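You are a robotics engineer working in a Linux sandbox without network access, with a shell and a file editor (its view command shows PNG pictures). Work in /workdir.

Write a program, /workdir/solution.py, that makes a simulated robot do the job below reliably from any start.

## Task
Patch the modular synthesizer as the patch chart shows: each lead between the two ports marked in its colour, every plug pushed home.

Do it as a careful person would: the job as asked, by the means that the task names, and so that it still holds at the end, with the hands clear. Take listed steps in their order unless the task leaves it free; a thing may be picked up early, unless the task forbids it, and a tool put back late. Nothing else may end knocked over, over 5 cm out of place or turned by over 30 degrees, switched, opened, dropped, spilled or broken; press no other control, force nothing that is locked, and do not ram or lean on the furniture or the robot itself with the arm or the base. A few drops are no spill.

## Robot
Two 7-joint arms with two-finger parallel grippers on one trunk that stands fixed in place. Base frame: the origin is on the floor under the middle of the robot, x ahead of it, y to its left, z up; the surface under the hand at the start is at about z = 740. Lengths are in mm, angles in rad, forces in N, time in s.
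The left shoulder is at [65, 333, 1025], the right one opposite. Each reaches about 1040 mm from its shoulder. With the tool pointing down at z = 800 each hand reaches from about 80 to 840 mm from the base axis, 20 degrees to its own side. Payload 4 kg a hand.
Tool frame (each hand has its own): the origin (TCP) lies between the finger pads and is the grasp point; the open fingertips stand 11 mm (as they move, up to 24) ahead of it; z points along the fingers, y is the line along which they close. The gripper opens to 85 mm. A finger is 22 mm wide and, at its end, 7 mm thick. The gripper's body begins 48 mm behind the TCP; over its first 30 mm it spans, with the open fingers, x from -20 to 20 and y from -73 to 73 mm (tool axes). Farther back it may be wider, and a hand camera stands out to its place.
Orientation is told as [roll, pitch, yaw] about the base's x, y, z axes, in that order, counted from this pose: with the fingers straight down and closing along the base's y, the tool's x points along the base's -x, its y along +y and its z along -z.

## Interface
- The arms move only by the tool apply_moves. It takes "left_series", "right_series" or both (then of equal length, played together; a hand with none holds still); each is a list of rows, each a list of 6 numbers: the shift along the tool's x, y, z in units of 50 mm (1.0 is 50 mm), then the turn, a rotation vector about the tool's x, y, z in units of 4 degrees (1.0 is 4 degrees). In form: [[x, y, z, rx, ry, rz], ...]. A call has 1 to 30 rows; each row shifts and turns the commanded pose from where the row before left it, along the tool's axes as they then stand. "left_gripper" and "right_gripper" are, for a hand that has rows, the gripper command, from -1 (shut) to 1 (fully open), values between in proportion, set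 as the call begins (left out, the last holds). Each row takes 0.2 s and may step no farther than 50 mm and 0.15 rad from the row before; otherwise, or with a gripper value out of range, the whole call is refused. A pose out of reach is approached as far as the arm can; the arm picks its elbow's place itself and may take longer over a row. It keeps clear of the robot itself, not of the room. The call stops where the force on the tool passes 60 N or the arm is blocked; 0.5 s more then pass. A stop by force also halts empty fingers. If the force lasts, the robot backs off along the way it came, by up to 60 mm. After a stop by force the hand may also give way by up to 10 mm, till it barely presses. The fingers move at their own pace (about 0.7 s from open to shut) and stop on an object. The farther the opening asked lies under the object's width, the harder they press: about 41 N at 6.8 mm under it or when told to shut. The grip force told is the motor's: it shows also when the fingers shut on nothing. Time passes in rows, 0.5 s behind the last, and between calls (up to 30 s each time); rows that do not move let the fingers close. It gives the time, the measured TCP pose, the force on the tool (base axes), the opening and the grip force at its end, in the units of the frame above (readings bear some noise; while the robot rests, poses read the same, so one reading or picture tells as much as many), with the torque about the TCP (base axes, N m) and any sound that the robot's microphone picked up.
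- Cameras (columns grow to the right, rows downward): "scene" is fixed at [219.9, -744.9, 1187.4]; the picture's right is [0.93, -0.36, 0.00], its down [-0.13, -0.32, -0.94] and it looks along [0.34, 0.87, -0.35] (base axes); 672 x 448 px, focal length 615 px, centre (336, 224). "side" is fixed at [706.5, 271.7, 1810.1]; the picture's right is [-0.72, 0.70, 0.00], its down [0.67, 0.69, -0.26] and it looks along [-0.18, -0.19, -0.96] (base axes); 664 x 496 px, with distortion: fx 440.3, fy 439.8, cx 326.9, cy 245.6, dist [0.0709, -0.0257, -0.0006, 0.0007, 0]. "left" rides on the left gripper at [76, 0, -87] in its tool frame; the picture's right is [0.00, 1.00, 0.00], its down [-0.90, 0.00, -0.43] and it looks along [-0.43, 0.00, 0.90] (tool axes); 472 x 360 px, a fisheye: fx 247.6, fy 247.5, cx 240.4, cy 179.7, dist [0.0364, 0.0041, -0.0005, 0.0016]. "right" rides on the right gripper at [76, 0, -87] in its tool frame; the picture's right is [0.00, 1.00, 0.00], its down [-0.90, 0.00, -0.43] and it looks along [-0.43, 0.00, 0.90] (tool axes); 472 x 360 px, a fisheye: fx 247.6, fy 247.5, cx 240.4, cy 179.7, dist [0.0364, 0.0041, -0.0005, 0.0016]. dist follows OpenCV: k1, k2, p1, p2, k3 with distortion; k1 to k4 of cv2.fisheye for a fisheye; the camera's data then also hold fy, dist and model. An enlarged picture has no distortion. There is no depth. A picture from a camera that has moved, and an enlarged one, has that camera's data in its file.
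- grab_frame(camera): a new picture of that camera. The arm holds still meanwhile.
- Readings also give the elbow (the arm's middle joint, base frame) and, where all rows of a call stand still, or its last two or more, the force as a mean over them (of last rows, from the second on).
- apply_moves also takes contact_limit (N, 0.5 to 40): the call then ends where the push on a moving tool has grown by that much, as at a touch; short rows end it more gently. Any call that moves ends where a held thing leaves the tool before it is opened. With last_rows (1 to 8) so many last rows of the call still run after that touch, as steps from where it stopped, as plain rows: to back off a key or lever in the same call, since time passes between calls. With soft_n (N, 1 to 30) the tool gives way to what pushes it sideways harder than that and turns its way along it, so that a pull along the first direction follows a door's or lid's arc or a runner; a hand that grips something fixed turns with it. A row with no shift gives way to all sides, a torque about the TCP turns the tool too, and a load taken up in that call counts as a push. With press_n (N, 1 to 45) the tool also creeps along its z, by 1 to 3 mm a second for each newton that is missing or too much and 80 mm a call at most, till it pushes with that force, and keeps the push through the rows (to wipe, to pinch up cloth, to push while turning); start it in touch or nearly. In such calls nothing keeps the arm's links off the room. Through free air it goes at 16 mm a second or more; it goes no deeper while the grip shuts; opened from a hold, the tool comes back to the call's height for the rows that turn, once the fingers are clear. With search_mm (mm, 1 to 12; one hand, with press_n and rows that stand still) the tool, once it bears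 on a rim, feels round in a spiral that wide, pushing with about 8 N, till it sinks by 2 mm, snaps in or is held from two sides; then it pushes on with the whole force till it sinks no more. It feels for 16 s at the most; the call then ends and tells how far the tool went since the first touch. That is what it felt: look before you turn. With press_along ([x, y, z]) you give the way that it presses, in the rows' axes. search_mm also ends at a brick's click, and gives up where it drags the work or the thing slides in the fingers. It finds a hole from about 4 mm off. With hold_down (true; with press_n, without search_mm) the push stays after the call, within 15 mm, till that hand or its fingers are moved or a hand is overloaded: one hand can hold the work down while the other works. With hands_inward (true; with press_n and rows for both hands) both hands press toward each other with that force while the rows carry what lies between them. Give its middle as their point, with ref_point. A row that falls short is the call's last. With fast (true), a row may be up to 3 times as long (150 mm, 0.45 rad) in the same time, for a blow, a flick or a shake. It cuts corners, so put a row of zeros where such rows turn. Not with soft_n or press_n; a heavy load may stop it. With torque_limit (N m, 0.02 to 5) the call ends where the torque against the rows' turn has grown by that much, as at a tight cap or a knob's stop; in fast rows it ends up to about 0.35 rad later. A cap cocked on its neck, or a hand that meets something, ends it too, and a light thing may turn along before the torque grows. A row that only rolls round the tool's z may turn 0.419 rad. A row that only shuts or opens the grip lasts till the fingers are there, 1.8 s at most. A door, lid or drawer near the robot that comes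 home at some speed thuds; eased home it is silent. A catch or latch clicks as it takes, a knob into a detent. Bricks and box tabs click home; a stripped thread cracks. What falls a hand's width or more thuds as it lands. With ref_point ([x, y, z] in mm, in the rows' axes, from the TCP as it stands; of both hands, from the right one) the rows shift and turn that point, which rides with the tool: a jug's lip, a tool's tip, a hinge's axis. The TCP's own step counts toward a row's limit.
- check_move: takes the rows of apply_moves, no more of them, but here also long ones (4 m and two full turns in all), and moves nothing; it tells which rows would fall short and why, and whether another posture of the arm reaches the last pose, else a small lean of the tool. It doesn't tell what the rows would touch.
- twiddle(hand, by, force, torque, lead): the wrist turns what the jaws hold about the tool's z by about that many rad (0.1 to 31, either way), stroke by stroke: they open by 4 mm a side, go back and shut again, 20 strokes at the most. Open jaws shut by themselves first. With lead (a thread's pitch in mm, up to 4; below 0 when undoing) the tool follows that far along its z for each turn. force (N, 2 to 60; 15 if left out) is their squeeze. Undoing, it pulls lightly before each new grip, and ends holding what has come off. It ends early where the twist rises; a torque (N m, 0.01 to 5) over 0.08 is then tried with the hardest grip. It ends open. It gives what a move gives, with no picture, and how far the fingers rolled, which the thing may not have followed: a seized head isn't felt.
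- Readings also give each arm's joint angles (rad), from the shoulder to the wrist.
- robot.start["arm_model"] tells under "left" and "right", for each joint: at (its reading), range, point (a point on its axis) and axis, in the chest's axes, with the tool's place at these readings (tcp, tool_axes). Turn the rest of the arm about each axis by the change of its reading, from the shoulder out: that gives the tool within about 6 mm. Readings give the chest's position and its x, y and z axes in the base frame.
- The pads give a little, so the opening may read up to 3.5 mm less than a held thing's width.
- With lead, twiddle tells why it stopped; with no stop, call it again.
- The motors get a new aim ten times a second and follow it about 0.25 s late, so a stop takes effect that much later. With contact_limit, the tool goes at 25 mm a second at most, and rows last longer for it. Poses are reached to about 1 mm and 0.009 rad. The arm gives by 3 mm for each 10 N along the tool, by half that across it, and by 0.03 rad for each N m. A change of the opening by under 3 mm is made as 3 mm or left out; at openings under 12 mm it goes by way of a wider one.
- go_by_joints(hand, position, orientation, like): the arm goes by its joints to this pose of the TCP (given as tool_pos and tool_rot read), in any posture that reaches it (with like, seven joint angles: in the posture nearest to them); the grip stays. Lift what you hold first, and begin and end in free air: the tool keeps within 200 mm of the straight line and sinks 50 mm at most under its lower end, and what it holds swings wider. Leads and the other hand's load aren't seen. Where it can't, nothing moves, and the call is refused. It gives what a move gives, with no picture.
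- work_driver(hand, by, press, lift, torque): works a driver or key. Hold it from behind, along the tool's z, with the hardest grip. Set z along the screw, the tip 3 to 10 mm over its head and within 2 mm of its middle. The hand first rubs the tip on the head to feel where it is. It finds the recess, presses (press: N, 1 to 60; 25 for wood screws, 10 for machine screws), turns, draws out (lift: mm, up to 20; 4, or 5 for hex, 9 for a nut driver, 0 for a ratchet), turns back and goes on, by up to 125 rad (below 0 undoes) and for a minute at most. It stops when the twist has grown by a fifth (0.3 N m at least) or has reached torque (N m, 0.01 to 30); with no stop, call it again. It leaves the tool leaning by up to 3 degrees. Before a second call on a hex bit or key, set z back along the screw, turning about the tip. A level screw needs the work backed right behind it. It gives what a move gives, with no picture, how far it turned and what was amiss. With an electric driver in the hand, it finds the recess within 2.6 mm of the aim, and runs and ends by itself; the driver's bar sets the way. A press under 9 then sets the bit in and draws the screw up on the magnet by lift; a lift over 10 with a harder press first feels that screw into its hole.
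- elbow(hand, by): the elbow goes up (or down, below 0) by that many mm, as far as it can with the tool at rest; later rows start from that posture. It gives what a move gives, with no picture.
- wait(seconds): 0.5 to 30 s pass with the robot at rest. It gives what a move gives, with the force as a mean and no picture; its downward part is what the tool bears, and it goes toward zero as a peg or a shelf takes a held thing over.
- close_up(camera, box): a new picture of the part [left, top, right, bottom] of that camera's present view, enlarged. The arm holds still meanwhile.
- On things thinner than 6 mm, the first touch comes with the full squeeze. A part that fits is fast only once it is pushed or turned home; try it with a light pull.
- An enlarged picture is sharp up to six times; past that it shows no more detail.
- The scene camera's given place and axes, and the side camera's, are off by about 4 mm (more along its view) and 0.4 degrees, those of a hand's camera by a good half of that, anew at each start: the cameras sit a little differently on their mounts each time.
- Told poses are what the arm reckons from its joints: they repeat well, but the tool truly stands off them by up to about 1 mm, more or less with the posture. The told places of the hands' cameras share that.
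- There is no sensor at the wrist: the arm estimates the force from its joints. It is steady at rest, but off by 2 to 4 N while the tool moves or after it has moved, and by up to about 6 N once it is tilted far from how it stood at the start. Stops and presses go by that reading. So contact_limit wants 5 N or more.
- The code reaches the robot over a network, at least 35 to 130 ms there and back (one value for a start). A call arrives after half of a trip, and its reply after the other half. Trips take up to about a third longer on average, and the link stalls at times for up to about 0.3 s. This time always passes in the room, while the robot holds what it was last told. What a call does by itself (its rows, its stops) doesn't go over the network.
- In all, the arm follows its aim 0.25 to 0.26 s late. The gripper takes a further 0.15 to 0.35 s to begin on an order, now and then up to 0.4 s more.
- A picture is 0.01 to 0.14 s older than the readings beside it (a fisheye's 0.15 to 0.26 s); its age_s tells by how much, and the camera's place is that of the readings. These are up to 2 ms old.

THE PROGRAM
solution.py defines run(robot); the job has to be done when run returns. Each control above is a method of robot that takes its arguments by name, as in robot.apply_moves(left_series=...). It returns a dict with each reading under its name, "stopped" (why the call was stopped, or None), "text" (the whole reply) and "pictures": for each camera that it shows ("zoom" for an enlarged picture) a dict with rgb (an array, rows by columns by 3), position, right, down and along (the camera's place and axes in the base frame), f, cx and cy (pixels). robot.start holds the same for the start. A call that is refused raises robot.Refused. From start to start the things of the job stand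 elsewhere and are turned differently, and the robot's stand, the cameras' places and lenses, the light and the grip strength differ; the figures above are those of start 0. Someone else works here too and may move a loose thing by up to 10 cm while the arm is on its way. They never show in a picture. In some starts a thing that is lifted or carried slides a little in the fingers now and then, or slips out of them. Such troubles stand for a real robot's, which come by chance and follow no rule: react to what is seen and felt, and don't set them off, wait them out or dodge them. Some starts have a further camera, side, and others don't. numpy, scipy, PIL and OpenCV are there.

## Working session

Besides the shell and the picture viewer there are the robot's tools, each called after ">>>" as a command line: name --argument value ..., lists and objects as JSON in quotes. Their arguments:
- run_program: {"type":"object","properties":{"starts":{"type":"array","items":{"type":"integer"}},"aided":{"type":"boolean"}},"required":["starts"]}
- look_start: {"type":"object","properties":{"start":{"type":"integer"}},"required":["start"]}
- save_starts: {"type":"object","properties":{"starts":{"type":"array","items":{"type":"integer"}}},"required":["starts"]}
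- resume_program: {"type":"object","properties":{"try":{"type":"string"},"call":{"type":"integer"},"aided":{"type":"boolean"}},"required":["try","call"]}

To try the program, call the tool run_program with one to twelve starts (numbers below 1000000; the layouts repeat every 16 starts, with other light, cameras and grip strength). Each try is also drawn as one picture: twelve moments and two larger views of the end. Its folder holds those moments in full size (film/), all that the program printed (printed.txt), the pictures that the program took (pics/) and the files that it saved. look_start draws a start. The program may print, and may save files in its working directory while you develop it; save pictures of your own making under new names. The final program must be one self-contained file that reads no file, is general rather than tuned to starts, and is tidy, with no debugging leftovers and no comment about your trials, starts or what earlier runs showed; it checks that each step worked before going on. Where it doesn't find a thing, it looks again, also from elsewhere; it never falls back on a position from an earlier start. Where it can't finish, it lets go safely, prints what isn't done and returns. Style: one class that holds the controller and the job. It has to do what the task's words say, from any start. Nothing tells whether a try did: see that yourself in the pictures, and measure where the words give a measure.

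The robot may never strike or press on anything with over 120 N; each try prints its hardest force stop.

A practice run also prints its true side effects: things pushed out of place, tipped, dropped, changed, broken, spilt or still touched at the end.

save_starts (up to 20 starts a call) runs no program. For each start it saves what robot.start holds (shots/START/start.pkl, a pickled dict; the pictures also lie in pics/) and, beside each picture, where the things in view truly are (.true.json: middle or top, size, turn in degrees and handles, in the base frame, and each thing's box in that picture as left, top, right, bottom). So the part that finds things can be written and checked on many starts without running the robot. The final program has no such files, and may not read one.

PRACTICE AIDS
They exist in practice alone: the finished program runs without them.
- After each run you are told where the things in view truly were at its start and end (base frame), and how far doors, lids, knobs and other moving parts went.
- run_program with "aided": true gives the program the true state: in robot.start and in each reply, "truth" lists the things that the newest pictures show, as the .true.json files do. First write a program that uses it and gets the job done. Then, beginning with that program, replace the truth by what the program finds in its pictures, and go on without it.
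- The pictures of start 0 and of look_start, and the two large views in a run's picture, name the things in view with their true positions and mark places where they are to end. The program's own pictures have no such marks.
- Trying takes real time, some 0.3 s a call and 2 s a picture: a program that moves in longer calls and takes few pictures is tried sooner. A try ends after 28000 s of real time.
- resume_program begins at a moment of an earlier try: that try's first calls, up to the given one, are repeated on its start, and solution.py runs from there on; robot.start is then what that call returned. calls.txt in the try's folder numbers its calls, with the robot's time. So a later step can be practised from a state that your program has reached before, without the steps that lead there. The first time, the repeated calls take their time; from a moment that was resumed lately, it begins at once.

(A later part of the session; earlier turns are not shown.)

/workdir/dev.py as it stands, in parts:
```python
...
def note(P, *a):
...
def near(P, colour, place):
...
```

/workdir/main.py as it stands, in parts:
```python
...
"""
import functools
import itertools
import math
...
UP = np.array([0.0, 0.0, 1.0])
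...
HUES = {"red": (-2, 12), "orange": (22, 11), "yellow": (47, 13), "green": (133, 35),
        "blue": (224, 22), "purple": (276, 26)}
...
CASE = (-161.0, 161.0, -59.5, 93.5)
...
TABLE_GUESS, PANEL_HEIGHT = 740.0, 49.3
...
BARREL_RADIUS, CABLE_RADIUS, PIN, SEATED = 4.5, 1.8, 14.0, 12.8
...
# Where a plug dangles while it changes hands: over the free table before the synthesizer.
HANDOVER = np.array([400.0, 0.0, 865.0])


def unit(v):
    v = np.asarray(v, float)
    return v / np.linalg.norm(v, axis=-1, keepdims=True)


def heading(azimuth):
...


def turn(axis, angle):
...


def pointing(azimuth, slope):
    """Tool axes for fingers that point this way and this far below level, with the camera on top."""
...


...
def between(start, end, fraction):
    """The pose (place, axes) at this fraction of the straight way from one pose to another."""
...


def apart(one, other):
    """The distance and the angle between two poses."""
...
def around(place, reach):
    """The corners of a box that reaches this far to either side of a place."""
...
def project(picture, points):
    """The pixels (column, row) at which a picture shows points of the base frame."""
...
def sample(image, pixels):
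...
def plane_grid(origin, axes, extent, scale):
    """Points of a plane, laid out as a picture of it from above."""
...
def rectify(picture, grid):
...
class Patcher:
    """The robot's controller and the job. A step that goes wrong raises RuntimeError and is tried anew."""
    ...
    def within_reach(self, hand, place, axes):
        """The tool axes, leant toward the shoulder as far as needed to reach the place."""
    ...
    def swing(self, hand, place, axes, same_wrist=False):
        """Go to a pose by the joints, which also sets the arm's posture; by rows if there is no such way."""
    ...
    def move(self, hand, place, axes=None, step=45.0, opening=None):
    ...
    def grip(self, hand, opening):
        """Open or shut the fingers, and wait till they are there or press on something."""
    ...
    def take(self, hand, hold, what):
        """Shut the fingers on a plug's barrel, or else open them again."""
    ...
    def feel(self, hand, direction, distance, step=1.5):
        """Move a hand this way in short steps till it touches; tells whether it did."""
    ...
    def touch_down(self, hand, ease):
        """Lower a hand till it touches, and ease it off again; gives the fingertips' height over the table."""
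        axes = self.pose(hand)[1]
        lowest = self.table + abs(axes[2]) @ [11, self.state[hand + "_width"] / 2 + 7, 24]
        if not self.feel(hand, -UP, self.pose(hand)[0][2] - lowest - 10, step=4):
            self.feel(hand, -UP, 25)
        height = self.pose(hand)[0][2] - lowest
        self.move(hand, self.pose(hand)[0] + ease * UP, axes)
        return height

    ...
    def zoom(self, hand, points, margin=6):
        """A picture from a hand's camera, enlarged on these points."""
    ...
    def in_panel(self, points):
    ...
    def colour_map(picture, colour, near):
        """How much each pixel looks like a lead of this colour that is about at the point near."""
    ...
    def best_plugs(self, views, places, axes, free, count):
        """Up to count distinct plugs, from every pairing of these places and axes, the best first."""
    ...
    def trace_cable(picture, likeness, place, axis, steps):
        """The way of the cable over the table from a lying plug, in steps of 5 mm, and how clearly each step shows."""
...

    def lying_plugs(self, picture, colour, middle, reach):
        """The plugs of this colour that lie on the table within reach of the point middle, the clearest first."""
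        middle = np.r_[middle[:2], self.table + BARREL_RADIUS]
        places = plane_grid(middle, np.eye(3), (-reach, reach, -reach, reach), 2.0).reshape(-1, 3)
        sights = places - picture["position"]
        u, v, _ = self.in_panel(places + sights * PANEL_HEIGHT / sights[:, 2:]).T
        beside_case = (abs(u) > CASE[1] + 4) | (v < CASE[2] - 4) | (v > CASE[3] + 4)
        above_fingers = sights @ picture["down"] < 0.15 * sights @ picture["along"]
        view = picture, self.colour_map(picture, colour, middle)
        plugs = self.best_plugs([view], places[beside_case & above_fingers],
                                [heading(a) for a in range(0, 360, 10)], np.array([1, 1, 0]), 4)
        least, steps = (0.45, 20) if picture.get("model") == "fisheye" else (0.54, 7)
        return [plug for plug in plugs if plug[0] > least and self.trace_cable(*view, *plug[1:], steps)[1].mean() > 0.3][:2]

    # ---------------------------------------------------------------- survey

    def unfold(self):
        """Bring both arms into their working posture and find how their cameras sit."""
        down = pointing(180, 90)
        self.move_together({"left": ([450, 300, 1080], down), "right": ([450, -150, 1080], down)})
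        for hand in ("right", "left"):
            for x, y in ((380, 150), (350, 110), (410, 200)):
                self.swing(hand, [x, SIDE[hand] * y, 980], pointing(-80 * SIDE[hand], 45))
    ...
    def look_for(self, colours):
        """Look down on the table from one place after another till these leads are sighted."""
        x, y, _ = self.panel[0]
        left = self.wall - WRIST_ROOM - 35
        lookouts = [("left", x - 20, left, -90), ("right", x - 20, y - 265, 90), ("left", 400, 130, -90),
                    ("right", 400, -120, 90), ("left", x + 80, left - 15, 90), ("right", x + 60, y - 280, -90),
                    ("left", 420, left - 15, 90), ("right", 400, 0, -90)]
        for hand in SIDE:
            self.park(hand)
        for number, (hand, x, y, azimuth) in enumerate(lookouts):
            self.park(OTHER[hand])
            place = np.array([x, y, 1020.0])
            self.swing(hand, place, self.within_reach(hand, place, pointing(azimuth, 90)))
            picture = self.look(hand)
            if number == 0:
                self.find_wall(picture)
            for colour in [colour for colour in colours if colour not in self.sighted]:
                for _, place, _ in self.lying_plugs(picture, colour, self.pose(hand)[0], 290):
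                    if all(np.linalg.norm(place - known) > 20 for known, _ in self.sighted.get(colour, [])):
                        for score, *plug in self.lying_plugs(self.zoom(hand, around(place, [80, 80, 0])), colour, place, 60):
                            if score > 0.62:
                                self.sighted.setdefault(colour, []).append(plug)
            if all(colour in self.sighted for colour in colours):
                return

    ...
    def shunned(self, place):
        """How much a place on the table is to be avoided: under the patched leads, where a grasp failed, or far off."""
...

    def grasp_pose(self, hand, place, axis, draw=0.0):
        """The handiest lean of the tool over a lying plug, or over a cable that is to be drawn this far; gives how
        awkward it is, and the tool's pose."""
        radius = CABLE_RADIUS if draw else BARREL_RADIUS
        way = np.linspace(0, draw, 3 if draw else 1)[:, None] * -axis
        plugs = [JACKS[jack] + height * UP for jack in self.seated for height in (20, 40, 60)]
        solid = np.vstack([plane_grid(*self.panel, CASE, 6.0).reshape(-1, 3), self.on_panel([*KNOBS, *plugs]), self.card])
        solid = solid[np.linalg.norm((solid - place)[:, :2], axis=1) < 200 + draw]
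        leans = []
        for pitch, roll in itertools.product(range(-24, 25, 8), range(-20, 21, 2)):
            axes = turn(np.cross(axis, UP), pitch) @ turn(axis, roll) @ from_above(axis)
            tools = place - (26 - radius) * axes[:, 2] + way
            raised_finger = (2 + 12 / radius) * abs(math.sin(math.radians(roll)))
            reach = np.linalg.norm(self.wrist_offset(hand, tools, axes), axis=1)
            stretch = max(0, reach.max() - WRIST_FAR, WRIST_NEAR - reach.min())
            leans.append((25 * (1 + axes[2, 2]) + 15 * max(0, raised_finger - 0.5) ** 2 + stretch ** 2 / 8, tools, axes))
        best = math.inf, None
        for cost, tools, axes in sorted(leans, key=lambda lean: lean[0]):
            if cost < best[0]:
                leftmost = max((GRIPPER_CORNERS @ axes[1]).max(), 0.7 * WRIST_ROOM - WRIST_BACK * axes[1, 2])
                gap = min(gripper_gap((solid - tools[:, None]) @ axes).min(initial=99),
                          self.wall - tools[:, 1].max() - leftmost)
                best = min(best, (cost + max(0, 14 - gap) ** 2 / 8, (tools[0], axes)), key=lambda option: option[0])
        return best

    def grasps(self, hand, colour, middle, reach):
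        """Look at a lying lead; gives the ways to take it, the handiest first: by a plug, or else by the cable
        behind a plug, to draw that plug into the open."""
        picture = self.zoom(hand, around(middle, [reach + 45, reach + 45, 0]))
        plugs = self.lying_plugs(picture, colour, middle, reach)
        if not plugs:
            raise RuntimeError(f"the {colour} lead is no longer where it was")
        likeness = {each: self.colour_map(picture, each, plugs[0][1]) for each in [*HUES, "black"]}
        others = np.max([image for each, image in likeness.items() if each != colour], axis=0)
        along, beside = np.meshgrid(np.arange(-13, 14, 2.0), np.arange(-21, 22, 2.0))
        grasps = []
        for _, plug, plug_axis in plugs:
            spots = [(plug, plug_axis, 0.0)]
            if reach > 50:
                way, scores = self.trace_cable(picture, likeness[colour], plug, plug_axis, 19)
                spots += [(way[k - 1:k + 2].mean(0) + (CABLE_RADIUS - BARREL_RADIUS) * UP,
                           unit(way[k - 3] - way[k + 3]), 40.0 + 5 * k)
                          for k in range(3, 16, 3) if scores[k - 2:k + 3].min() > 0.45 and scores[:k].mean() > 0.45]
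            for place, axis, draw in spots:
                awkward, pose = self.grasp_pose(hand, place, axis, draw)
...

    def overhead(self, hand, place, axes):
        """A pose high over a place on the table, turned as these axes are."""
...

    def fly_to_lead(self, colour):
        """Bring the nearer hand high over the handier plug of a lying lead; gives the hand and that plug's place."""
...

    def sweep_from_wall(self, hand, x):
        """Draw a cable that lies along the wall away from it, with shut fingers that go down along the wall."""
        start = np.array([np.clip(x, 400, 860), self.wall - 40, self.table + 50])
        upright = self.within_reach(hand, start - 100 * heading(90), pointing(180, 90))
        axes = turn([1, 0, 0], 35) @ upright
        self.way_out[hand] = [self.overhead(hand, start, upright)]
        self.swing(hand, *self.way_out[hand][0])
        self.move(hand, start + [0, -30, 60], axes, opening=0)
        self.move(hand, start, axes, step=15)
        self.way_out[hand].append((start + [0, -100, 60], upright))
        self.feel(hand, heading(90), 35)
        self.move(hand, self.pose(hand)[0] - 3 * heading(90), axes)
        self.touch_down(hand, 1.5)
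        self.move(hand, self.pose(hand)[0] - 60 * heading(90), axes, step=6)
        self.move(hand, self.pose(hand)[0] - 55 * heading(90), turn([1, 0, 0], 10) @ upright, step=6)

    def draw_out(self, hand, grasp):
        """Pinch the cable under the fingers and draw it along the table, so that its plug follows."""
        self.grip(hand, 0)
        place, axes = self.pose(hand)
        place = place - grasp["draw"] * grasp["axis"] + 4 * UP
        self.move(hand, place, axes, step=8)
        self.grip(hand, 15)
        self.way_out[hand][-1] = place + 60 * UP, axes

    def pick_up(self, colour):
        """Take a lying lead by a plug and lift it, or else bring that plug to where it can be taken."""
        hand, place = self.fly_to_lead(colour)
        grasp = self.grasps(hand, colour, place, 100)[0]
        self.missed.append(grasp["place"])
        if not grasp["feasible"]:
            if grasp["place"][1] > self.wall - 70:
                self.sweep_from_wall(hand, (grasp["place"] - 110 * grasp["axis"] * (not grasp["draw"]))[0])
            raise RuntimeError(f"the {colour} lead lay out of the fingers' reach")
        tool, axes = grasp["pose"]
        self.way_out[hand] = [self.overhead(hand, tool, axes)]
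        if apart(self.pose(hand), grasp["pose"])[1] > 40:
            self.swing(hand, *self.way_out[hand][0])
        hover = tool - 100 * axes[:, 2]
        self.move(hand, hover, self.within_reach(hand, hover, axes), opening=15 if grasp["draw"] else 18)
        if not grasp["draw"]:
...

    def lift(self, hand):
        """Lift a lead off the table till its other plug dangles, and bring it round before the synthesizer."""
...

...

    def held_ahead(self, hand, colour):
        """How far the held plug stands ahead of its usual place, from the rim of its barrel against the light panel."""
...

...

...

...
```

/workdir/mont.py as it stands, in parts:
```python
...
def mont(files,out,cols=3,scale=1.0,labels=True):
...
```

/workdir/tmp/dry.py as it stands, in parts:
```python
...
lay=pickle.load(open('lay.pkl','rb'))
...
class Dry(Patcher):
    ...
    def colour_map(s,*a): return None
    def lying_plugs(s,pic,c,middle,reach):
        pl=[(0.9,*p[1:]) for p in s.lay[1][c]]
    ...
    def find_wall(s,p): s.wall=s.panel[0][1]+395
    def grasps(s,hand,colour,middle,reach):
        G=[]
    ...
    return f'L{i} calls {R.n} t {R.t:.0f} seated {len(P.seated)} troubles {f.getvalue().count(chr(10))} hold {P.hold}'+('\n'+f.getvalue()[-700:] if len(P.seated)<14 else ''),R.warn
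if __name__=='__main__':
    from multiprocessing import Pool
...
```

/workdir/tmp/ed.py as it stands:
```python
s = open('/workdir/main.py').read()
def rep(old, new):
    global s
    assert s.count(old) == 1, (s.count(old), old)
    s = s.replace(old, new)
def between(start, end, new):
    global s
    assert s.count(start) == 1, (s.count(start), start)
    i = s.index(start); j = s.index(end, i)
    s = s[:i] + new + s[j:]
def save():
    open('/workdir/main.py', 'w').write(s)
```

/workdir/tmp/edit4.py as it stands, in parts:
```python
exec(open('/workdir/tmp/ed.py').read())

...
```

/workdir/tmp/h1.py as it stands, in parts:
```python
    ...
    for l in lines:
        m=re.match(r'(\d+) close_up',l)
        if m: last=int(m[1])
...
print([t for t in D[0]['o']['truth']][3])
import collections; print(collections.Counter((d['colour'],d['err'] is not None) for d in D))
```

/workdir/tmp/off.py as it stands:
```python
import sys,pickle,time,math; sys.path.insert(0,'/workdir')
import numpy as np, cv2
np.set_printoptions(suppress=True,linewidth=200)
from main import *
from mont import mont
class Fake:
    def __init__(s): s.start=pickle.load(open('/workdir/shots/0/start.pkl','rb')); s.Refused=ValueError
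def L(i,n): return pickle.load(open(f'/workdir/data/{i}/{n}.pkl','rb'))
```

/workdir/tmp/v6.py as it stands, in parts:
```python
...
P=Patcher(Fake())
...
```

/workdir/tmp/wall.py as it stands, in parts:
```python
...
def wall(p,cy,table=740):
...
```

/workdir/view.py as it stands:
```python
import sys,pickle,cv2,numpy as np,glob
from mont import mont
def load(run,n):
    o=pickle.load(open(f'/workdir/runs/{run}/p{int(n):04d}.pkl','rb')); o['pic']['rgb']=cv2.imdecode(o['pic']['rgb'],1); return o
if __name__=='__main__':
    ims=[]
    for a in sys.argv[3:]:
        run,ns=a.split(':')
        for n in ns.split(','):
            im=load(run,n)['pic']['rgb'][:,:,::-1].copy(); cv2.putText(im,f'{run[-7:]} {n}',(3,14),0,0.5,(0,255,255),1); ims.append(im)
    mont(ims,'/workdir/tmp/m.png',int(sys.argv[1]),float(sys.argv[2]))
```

View /workdir/tmp/m.png

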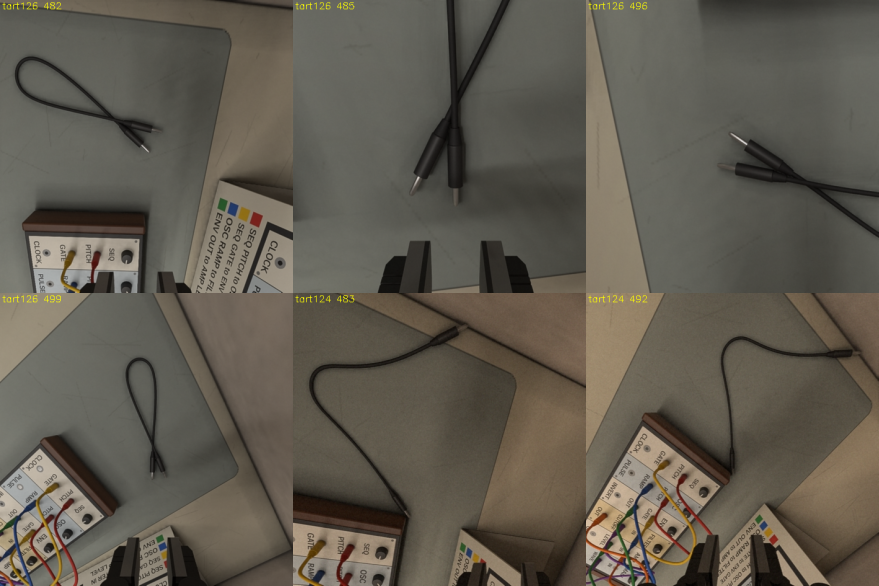

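```bash
cd /workdir && cat > tmp/edit5.py <<'EOF'
exec(open('/workdir/tmp/ed.py').read())
rep('''        self.move(hand, self.pose(hand)[0] + ease * UP, axes)
        return height''','''        self.move(hand, self.pose(hand)[0] + (ease if height < 2.5 else 0.3) * UP, axes)
        return height''')
between('''    def lying_plugs(self''','''    # ---------------------------------------------------------------- survey''','''    def lying_plugs(self, picture, colour, middle, reach, least):
        """The plugs of this colour that lie within reach of the point middle and fit this well, the clearest first."""
        middle = np.r_[middle[:2], self.table + BARREL_RADIUS]
        places = plane_grid(middle, np.eye(3), (-reach, reach, -reach, reach), 2.0).reshape(-1, 3)
        sights = places - picture["position"]
        u, v, _ = self.in_panel(places + sights * PANEL_HEIGHT / sights[:, 2:]).T
        beside_case = (abs(u) > CASE[1] + 4) | (v < CASE[2] - 4) | (v > CASE[3] + 4)
        above_fingers = sights @ picture["down"] < 0.15 * sights @ picture["along"]
        view = picture, self.colour_map(picture, colour, middle)
        plugs = self.best_plugs([view], places[beside_case & above_fingers & (places[:, 1] < self.wall)],
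                                [heading(a) for a in range(0, 360, 10)], np.array([1, 1, 0]), 4)
        steps = 20 if picture.get("model") == "fisheye" else 7
        return [plug for plug in plugs if plug[0] > least and self.trace_cable(*view, *plug[1:], steps)[1].mean() > 0.3][:2]

''')
rep('''                for _, place, _ in self.lying_plugs(picture, colour, self.pose(hand)[0], 290):
                    if all(np.linalg.norm(place - known) > 20 for known, _ in self.sighted.get(colour, [])):
                        for score, *plug in self.lying_plugs(self.zoom(hand, around(place, [80, 80, 0])), colour, place, 60):
                            if score > 0.62:
                                self.sighted.setdefault(colour, []).append(plug)
''','''                for _, place, _ in self.lying_plugs(picture, colour, self.pose(hand)[0], 290, 0.45):
                    if all(np.linalg.norm(place - known) > 20 for known, _ in self.sighted.get(colour, [])):
                        close_up = self.zoom(hand, around(place, [80, 80, 0]))
                        for _, *plug in self.lying_plugs(close_up, colour, place, 60, 0.62 - 0.02 * self.failures):
                            self.sighted.setdefault(colour, []).append(plug)
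''')
rep('''    def grasp_pose(self, hand, place, axis, draw=0.0):
        """The handiest lean of the tool over a lying plug, or over a cable that is to be drawn this far; gives how
        awkward it is, and the tool's pose."""
        radius = CABLE_RADIUS if draw else BARREL_RADIUS
        way = np.linspace(0, draw, 3 if draw else 1)[:, None] * -axis
''','''    def grasp_pose(self, hand, place, axis, draw=None):
        """The handiest lean of the tool over a lying plug, or over a cable that is to be drawn some way: how
        awkward it is, and the tool's pose."""
        radius, way = (BARREL_RADIUS, np.zeros((1, 3))) if draw is None else (CABLE_RADIUS, np.outer([0, 1], draw))
''')
rep('< 200 + draw]','< 220]')
between('''    def grasps(self''','''    def overhead(self''','''    def choose_grasp(self, hand, colour, middle, close):
        """Look at a lying lead, from high up or close by, and choose how to take it: by a plug if that is handy,
        else by the cable behind a plug, to draw that plug into the open."""
        reach = 20 if close else 100
        picture = self.zoom(hand, around(middle, [reach + 45, reach + 45, 0]))
        plugs = self.lying_plugs(picture, colour, middle, reach, 0.52 if close else 0.45)
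        if not plugs:
            raise RuntimeError(f"the {colour} lead is no longer where it was")
        likeness = {each: self.colour_map(picture, each, middle) for each in [*HUES, "black"]}
        others = np.max([image for each, image in likeness.items() if each != colour], axis=0)
        along, beside = np.meshgrid(np.arange(-13, 14, 2.0), np.r_[-19:-4:2.0, 5:20:2.0])

        def rated(plug, place, axis, draw=None, extra=0.0):
            awkward, pose = self.grasp_pose(hand, place, axis, draw)
            pixels = project(picture, place + along[..., None] * axis + beside[..., None] * np.cross(axis, UP))
            clutter = np.maximum(sample(others, pixels), sample(likeness[colour], pixels) * (abs(beside) > 6)).mean()
            cost = awkward + extra + self.shunned(place) + min(25, 400 * clutter ** 2) + 20 * max(0, 0.6 - plug[0])
            return Grasp(awkward > 20 + 4 * self.failures, cost, plug[1:], place, pose, draw)

        grasps = [rated(plug, *plug[1:]) for plug in plugs]
        if not close and min(grasp.cost for grasp in grasps) > DRAW_COST:
            for plug in plugs:
                way, scores = self.trace_cable(picture, likeness[colour], *plug[1:], 19)
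                for k in range(3, 16, 3):
                    if scores[k - 2:k + 3].min() > 0.45 and scores[:k].mean() > 0.35:
                        place = way[k - 1:k + 2].mean(0) + (CABLE_RADIUS - BARREL_RADIUS) * UP
                        axis = unit(way[k - 3] - way[k + 3])
                        grasps += [rated(plug, place, axis, turn(UP, veer) @ axis * -60, DRAW_COST + k / 6 + abs(veer) / 20)
                                   for veer in (0, -50, 50)]
        return min(grasps, key=lambda grasp: grasp[:2])

''')
between('''    def sweep_from_wall(self''','''    def lift(self''','''    def sweep_from_wall(self, hand, x):
        """Draw a cable that lies along the wall away from it, with shut fingers that go down along the wall."""
        start, inward = np.array([np.clip(x, 400, 840), self.wall - 40, self.table + 50]), heading(-90)
        upright = self.within_reach(hand, start + 100 * inward, pointing(180, 90))
        axes = turn([1, 0, 0], 35) @ upright
        self.way_out[hand] = [self.overhead(hand, start, upright)]
        self.swing(hand, *self.way_out[hand][0])
        self.move(hand, start + 30 * inward + 60 * UP, axes, opening=0)
        self.way_out[hand].append((start + 100 * inward + 60 * UP, upright))
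        for aside in (0, -35, 35):
            self.move(hand, start + [aside, 0, 0], axes, step=15)
            self.feel(hand, -inward, 35)
            self.move(hand, self.pose(hand)[0] + 2 * inward, axes)
            if self.touch_down(hand, 1.5) < 2.5:
                break
        self.move(hand, self.pose(hand)[0] + 60 * inward, axes, step=6)
        self.move(hand, self.pose(hand)[0] + 55 * inward, turn([1, 0, 0], 10) @ upright, step=6)

    def draw_out(self, hand, draw):
        """Pinch the cable between the fingers and draw it along the table, so that its plug follows."""
        self.grip(hand, 0)
        place, axes = self.pose(hand)
        self.way_out[hand][-1] = place + draw + 60 * UP, axes
        self.move(hand, place + draw + 3 * UP, axes, step=8)
        self.grip(hand, 18)

    def pick_up(self, colour):
        """Take a lying lead by a plug and lift it, or else bring that plug to where it can be taken."""
        hand, place = self.fly_to_lead(colour)
        grasp = self.choose_grasp(hand, colour, place, close=False)
        self.missed.append(grasp.place)
        if grasp.barred:
            if grasp.place[1] > self.wall - 70:
                self.sweep_from_wall(hand, grasp.plug[0][0] - 110 * grasp.plug[1][0])
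            raise RuntimeError(f"the {colour} lead lay out of the fingers' reach")
        tool, axes = grasp.pose
        self.way_out[hand] = [self.overhead(hand, tool, axes)]
        if apart(self.pose(hand), grasp.pose)[1] > 40:
            self.swing(hand, *self.way_out[hand][0])
        hover = tool - 100 * axes[:, 2]
        hover[1] = min(hover[1], tool[1])
        self.move(hand, hover, self.within_reach(hand, hover, axes), opening=18)
        if grasp.draw is None:
            grasp = self.choose_grasp(hand, colour, grasp.place, close=True)
            if max(apart((tool, axes), grasp.pose)) > 40:
                raise RuntimeError(f"the {colour} lead does not lie still")
            tool, axes = grasp.pose
        self.way_out[hand].append((tool + 60 * UP, axes))
        self.move(hand, tool + 50 * UP, axes, step=25)
        if self.touch_down(hand, max(0.5, 2.2 - 12 * math.hypot(*axes[:2, 2])) if grasp.draw is None else 0.5) > 6:
            raise RuntimeError(f"the fingers came down on something beside the {colour} lead")
        if grasp.draw is None:
            self.take(hand, "across", f"the {colour} plug on the table")
            self.missed.clear()
            self.lift(hand)
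        else:
            self.draw_out(hand, grasp.draw)
            self.sighted[colour] = [(grasp.plug[0] + grasp.draw, grasp.plug[1])]

''')
rep('''import functools
''','''import collections
import functools
''')
rep('''HANDOVER = np.array([400.0, 0.0, 865.0])
''','''HANDOVER = np.array([400.0, 0.0, 865.0])

# A way to take a lying lead: whether it is barred, its cost, the plug (place, axis), where the fingers shut, the
# tool's pose and, if they shut on the cable, the way that it is drawn. Drawing costs more than a fair grasp.
Grasp = collections.namedtuple("Grasp", "barred cost plug place pose draw")
DRAW_COST = 15.0
''')
save()
s=open('/workdir/dev.py').read()
between('''    def lying_plugs(s''','''    def held_ahead(s''','''    def lying_plugs(s, picture, colour, middle, reach, least):
        r = super().lying_plugs(picture, colour, middle, reach, least)
        if r: note(s, 'lying', colour, reach, *[f'{a:.2f} {b} {near(s, colour, b + 1.5 * c)};' for a, b, c in r])
        return r
    def choose_grasp(s, hand, colour, middle, close):
        t = _time.time(); g = super().choose_grasp(hand, colour, middle, close)
        note(s, 'grasp', f"c{g.cost:.1f} {'NO ' if g.barred else ''}draw {g.draw} {g.place[:2]} lean{np.degrees(g.pose[1][2, :2]).round()}"); return g
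''')
open('/workdir/dev.py','w').write(s)
s=open('/workdir/tmp/dry.py').read()
between('''    def grasps(s,''','''    def held_ahead(s''','''    def choose_grasp(s,hand,colour,middle,close):
        G=[]
        for _,plug,axis in s.lying_plugs(None,colour,middle,20 if close else 100):
            for slack in (0,) if close else (0,45,75,105):
                place=plug-slack*axis; draw=-60*axis if slack else None; a,pose=s.grasp_pose(hand,place,axis,draw)
                G.append(Grasp(a>20+4*s.failures,a+s.shunned(place)+(15+slack/100)*(slack>0)+s.bias.setdefault((colour,slack),random.random()*BIAS),(plug,axis),place,pose,draw))
        if not G: raise RuntimeError('gone')
        s.g=min(G,key=lambda g:g[:2]); s.last=colour; return s.g
    def draw_out(s,hand,d): super().draw_out(hand,d); s.lay[1][s.last]=[(0.9,s.g.plug[0]+d,s.g.plug[1])]; s.bias[s.last,0]=0
''')
rep("def lying_plugs(s,pic,c,middle,reach):","def lying_plugs(s,pic,c,middle,reach,least=0):")
open('/workdir/tmp/dry.py','w').write(s)
EOF
python3 tmp/edit5.py && python3 -m py_compile main.py && cat > tmp/g2.py <<'EOF'
from off import *
import re,glob
from view import load
def replay(run,n,colour,close,middle,failures=0,missed=()):
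    o=load(run,n); P=Patcher(Fake()); P.panel=o['panel']; P.table=P.panel[0][2]-PANEL_HEIGHT
    log=open(f'/workdir/runs/{run}/log.txt').read(); P.wall=float(re.search(r'## wall ([\d.]+)',log)[1])
    P.card=np.array([[1000,0,800.]]); P.failures=failures; P.missed=list(missed)
    P.zoom=lambda *a,**k:o['pic']
    t=time.time()
    try: g=P.choose_grasp(o['hand'],colour,np.array([*middle,744.5]),close)
    except RuntimeError as e: print(run,n,e); return
    print(run,n,colour,[round(p[0],2) for p in P.lying_plugs(o['pic'],colour,np.array([*middle,744.5]),20 if close else 100,0.3)],'barred' if g.barred else '',round(g.cost,1),g.place.round(),g.draw if g.draw is None else g.draw.round(),f'{time.time()-t:.1f}s')
if __name__=='__main__':
    replay('030_start126',482,'black',False,(694,309)); replay('030_start126',485,'black',True,(698,367)); replay('030_start126',499,'black',False,(686,351)); replay('030_start126',506,'black',False,(686,351))
    replay('030_start124',483,'black',False,(780,376)); replay('030_start124',492,'black',False,(708,311))
    for run in sorted(glob.glob('/workdir/runs/030*'))[:3]:
        run=run.split('/')[-1]; last=None
        for l in open(f'/workdir/runs/{run}/log.txt'):
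            m=re.match(r'(\d+) close_up',l)
            if m: last=int(m[1])
            m=re.match(r'## lying (\w+) 100 [\d.]+ \[ *([-\d.]+) +([-\d.]+)',l)
            if m: replay(run,last,m[1],False,(float(m[2]),float(m[3])))
EOF
cd tmp && python3 g2.py | sed 's/np.float64//g'
```

```text
030_start126 482 black [(0.57), (0.53)]  21.3 [620. 404. 742.] [-57. -18.  -0.] 1.1s
030_start126 485 black [(0.63), (0.54)]  18.5 [698. 370. 744.] None 0.3s
030_start126 499 black [(0.49), (0.46)]  3.5 [660. 371. 744.] None 0.5s
030_start126 506 black [(0.5), (0.46)]  8.7 [645. 379. 744.] None 0.5s
030_start124 483 black [(0.58), (0.46)]  13.2 [703. 319. 744.] None 0.4s
030_start124 492 black [(0.68), (0.46)]  16.2 [677. 348. 741.] [-41.  44.  -0.] 2.3s
030_start122 37 red [(0.84), (0.83)]  0.6 [505. 321. 744.] None 0.4s
030_start122 113 yellow [(0.87), (0.86)]  0.8 [570. -53. 745.] None 0.4s
030_start122 189 blue [(0.9), (0.44)]  1.7 [698. 370. 744.] None 0.3s
030_start122 266 purple [(0.84), (0.84)]  1.0 [ 774. -180.  744.] None 0.4s
030_start122 351 orange [(0.85), (0.41)] barred 55.3 [596. 465. 744.] None 0.7s
030_start122 372 orange [(0.84), (0.4)] barred 55.8 [596. 465. 744.] None 0.7s
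030_start122 393 orange [(0.93), (0.55)] barred 105.8 [872. 472. 744.] None 0.5s
030_start122 415 orange [(0.81), (0.45)]  6.8 [614. 447. 744.] None 0.4s
030_start122 487 green [(0.85), (0.85)]  0.7 [ 655. -139.  744.] None 0.4s
030_start122 570 black [(0.74), (0.46)]  3.5 [649. 439. 744.] None 0.4s
030_start123 37 red [(0.88), (0.87)]  0.5 [400. 286. 745.] None 0.4s
030_start123 113 yellow [(0.86), (0.85)]  0.9 [ 555. -119.  744.] None 0.4s
030_start123 192 blue [(0.88), (0.87)]  0.6 [554. 338. 745.] None 0.4s
030_start123 267 purple [(0.85), (0.84)]  0.7 [ 704. -111.  745.] None 0.4s
030_start123 344 orange [(0.87), (0.87)]  0.7 [632. 351. 745.] None 0.5s
030_start123 417 green [(0.86), (0.86)]  0.7 [ 605. -124.  745.] None 0.4s
030_start123 493 black [(0.82), (0.81)]  1.6 [826. 285. 745.] None 0.4s
030_start124 37 red [(0.85), (0.85)]  0.6 [452. 321. 745.] None 0.4s
030_start124 114 yellow [(0.85), (0.84)]  0.6 [542. -76. 744.] None 0.5s
030_start124 190 blue [(0.78), (0.78)]  0.6 [610. 339. 744.] None 0.5s
030_start124 264 purple [(0.85), (0.83)]  0.8 [738. -87. 744.] None 0.5s
030_start124 337 orange [(0.85), (0.85)]  0.7 [681. 374. 744.] None 0.6s
030_start124 409 green [(0.85), (0.85)]  0.8 [ 657. -101.  744.] None 0.5s
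030_start124 483 black [(0.58), (0.48)]  3.0 [618. 408. 744.] None 0.5s
030_start124 492 black [(0.68), (0.46)]  16.2 [677. 348. 741.] [-41.  44.  -0.] 2.4s
030_start124 505 black [(0.63), (0.52)]  0.8 [669. 347. 744.] None 0.5s
```

```bash
cd /workdir/tmp && cat > g3.py <<'EOF'
from off import *
import re,glob
from view import load
from multiprocessing import Pool
def cands(a):
    run,n,colour,middle,reach=a
    try: o=load(run,n)
    except: return []
    P=Patcher(Fake()); P.panel=o['panel']; P.table=P.panel[0][2]-PANEL_HEIGHT; P.wall=P.panel[0][1]+420
    pic=o['pic']; out=[]
    pl=P.lying_plugs(pic,colour,np.array([*middle,744.5]),reach,0.38)
    like=P.colour_map(pic,colour,np.array([*middle,744.5]))
    T=[np.array(t['centre']) for t in o['truth'] or [] if t['name']==colour+' plug']
    for sc,p,ax in pl:
        side=np.cross(ax,UP)
        def f(ts,os_): return sample(like,project(pic,np.array([p+t*ax+o_*side for t in ts for o_ in os_])))
        fill=f((-8,-4,0,4,8),(-3,3)); 
        true=min([np.linalg.norm(t-p) for t in T],default=np.nan)
        g=plane_grid(p,np.column_stack([side,ax,UP]),(-20,20,-45,40),0.45)
        out.append(dict(run=run,n=n,colour=colour,reach=reach,sc=sc,fill=fill.mean(),minfill=np.sort(fill)[2],end=f((17,20,23),(-2.5,2.5)).mean(),beyond=f((30,33,36),(-3,0,3)).reshape(3,3).max(1).mean(),true=true,im=rectify(pic,g).astype(np.uint8)[:,:,::-1].copy()))
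    return out
if __name__=='__main__':
    J=[('030_start126',499,'black',(686,351),100),('030_start126',506,'black',(686,351),100)]
    for run in sorted(glob.glob('/workdir/runs/030*')+glob.glob('/workdir/runs/02[67]*')):
        run=run.split('/')[-1]; last=None
        for l in open(f'/workdir/runs/{run}/log.txt'):
            m=re.match(r'(\d+) close_up',l)
            if m: last=int(m[1])
            m=re.match(r'## lying (\w+) (100|110|20) [\d.]+ \[ *([-\d.]+) +([-\d.]+)',l)
            if m: J.append((run,last,m[1],(float(m[3]),float(m[4])),int(m[2])))
    C=sum(Pool(4).map(cands,J),[]); pickle.dump(C,open('cands.pkl','wb'))
    print(len(C))
    low=[c for c in C if c['sc']<0.7]; low.sort(key=lambda c:-c['sc'])
    ims=[]
    for c in low[:60]:
        im=c['im']
        for k,t in enumerate((f"{c['sc']:.2f}",f"f{c['fill']:.2f}",f"e{c['end']:.2f}")): cv2.putText(im,t,(2,12+13*k),0,0.42,(0,255,255),1)
        ims.append(im)
    mont(ims,'m.png',15,1); print(len(low))
    hi=[c for c in C if c['sc']>=0.7]; print([np.percentile([c[k] for c in hi],[0,5,50,95,100]).round(2) for k in('fill','end','beyond')])
EOF
python3 g3.py
```

```text
319
59
[array([0.92, 0.96, 0.98, 1.  , 1.  ]), array([0.  , 0.  , 0.  , 0.14, 0.55]), array([0.  , 0.  , 0.  , 0.  , 0.04])]
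```

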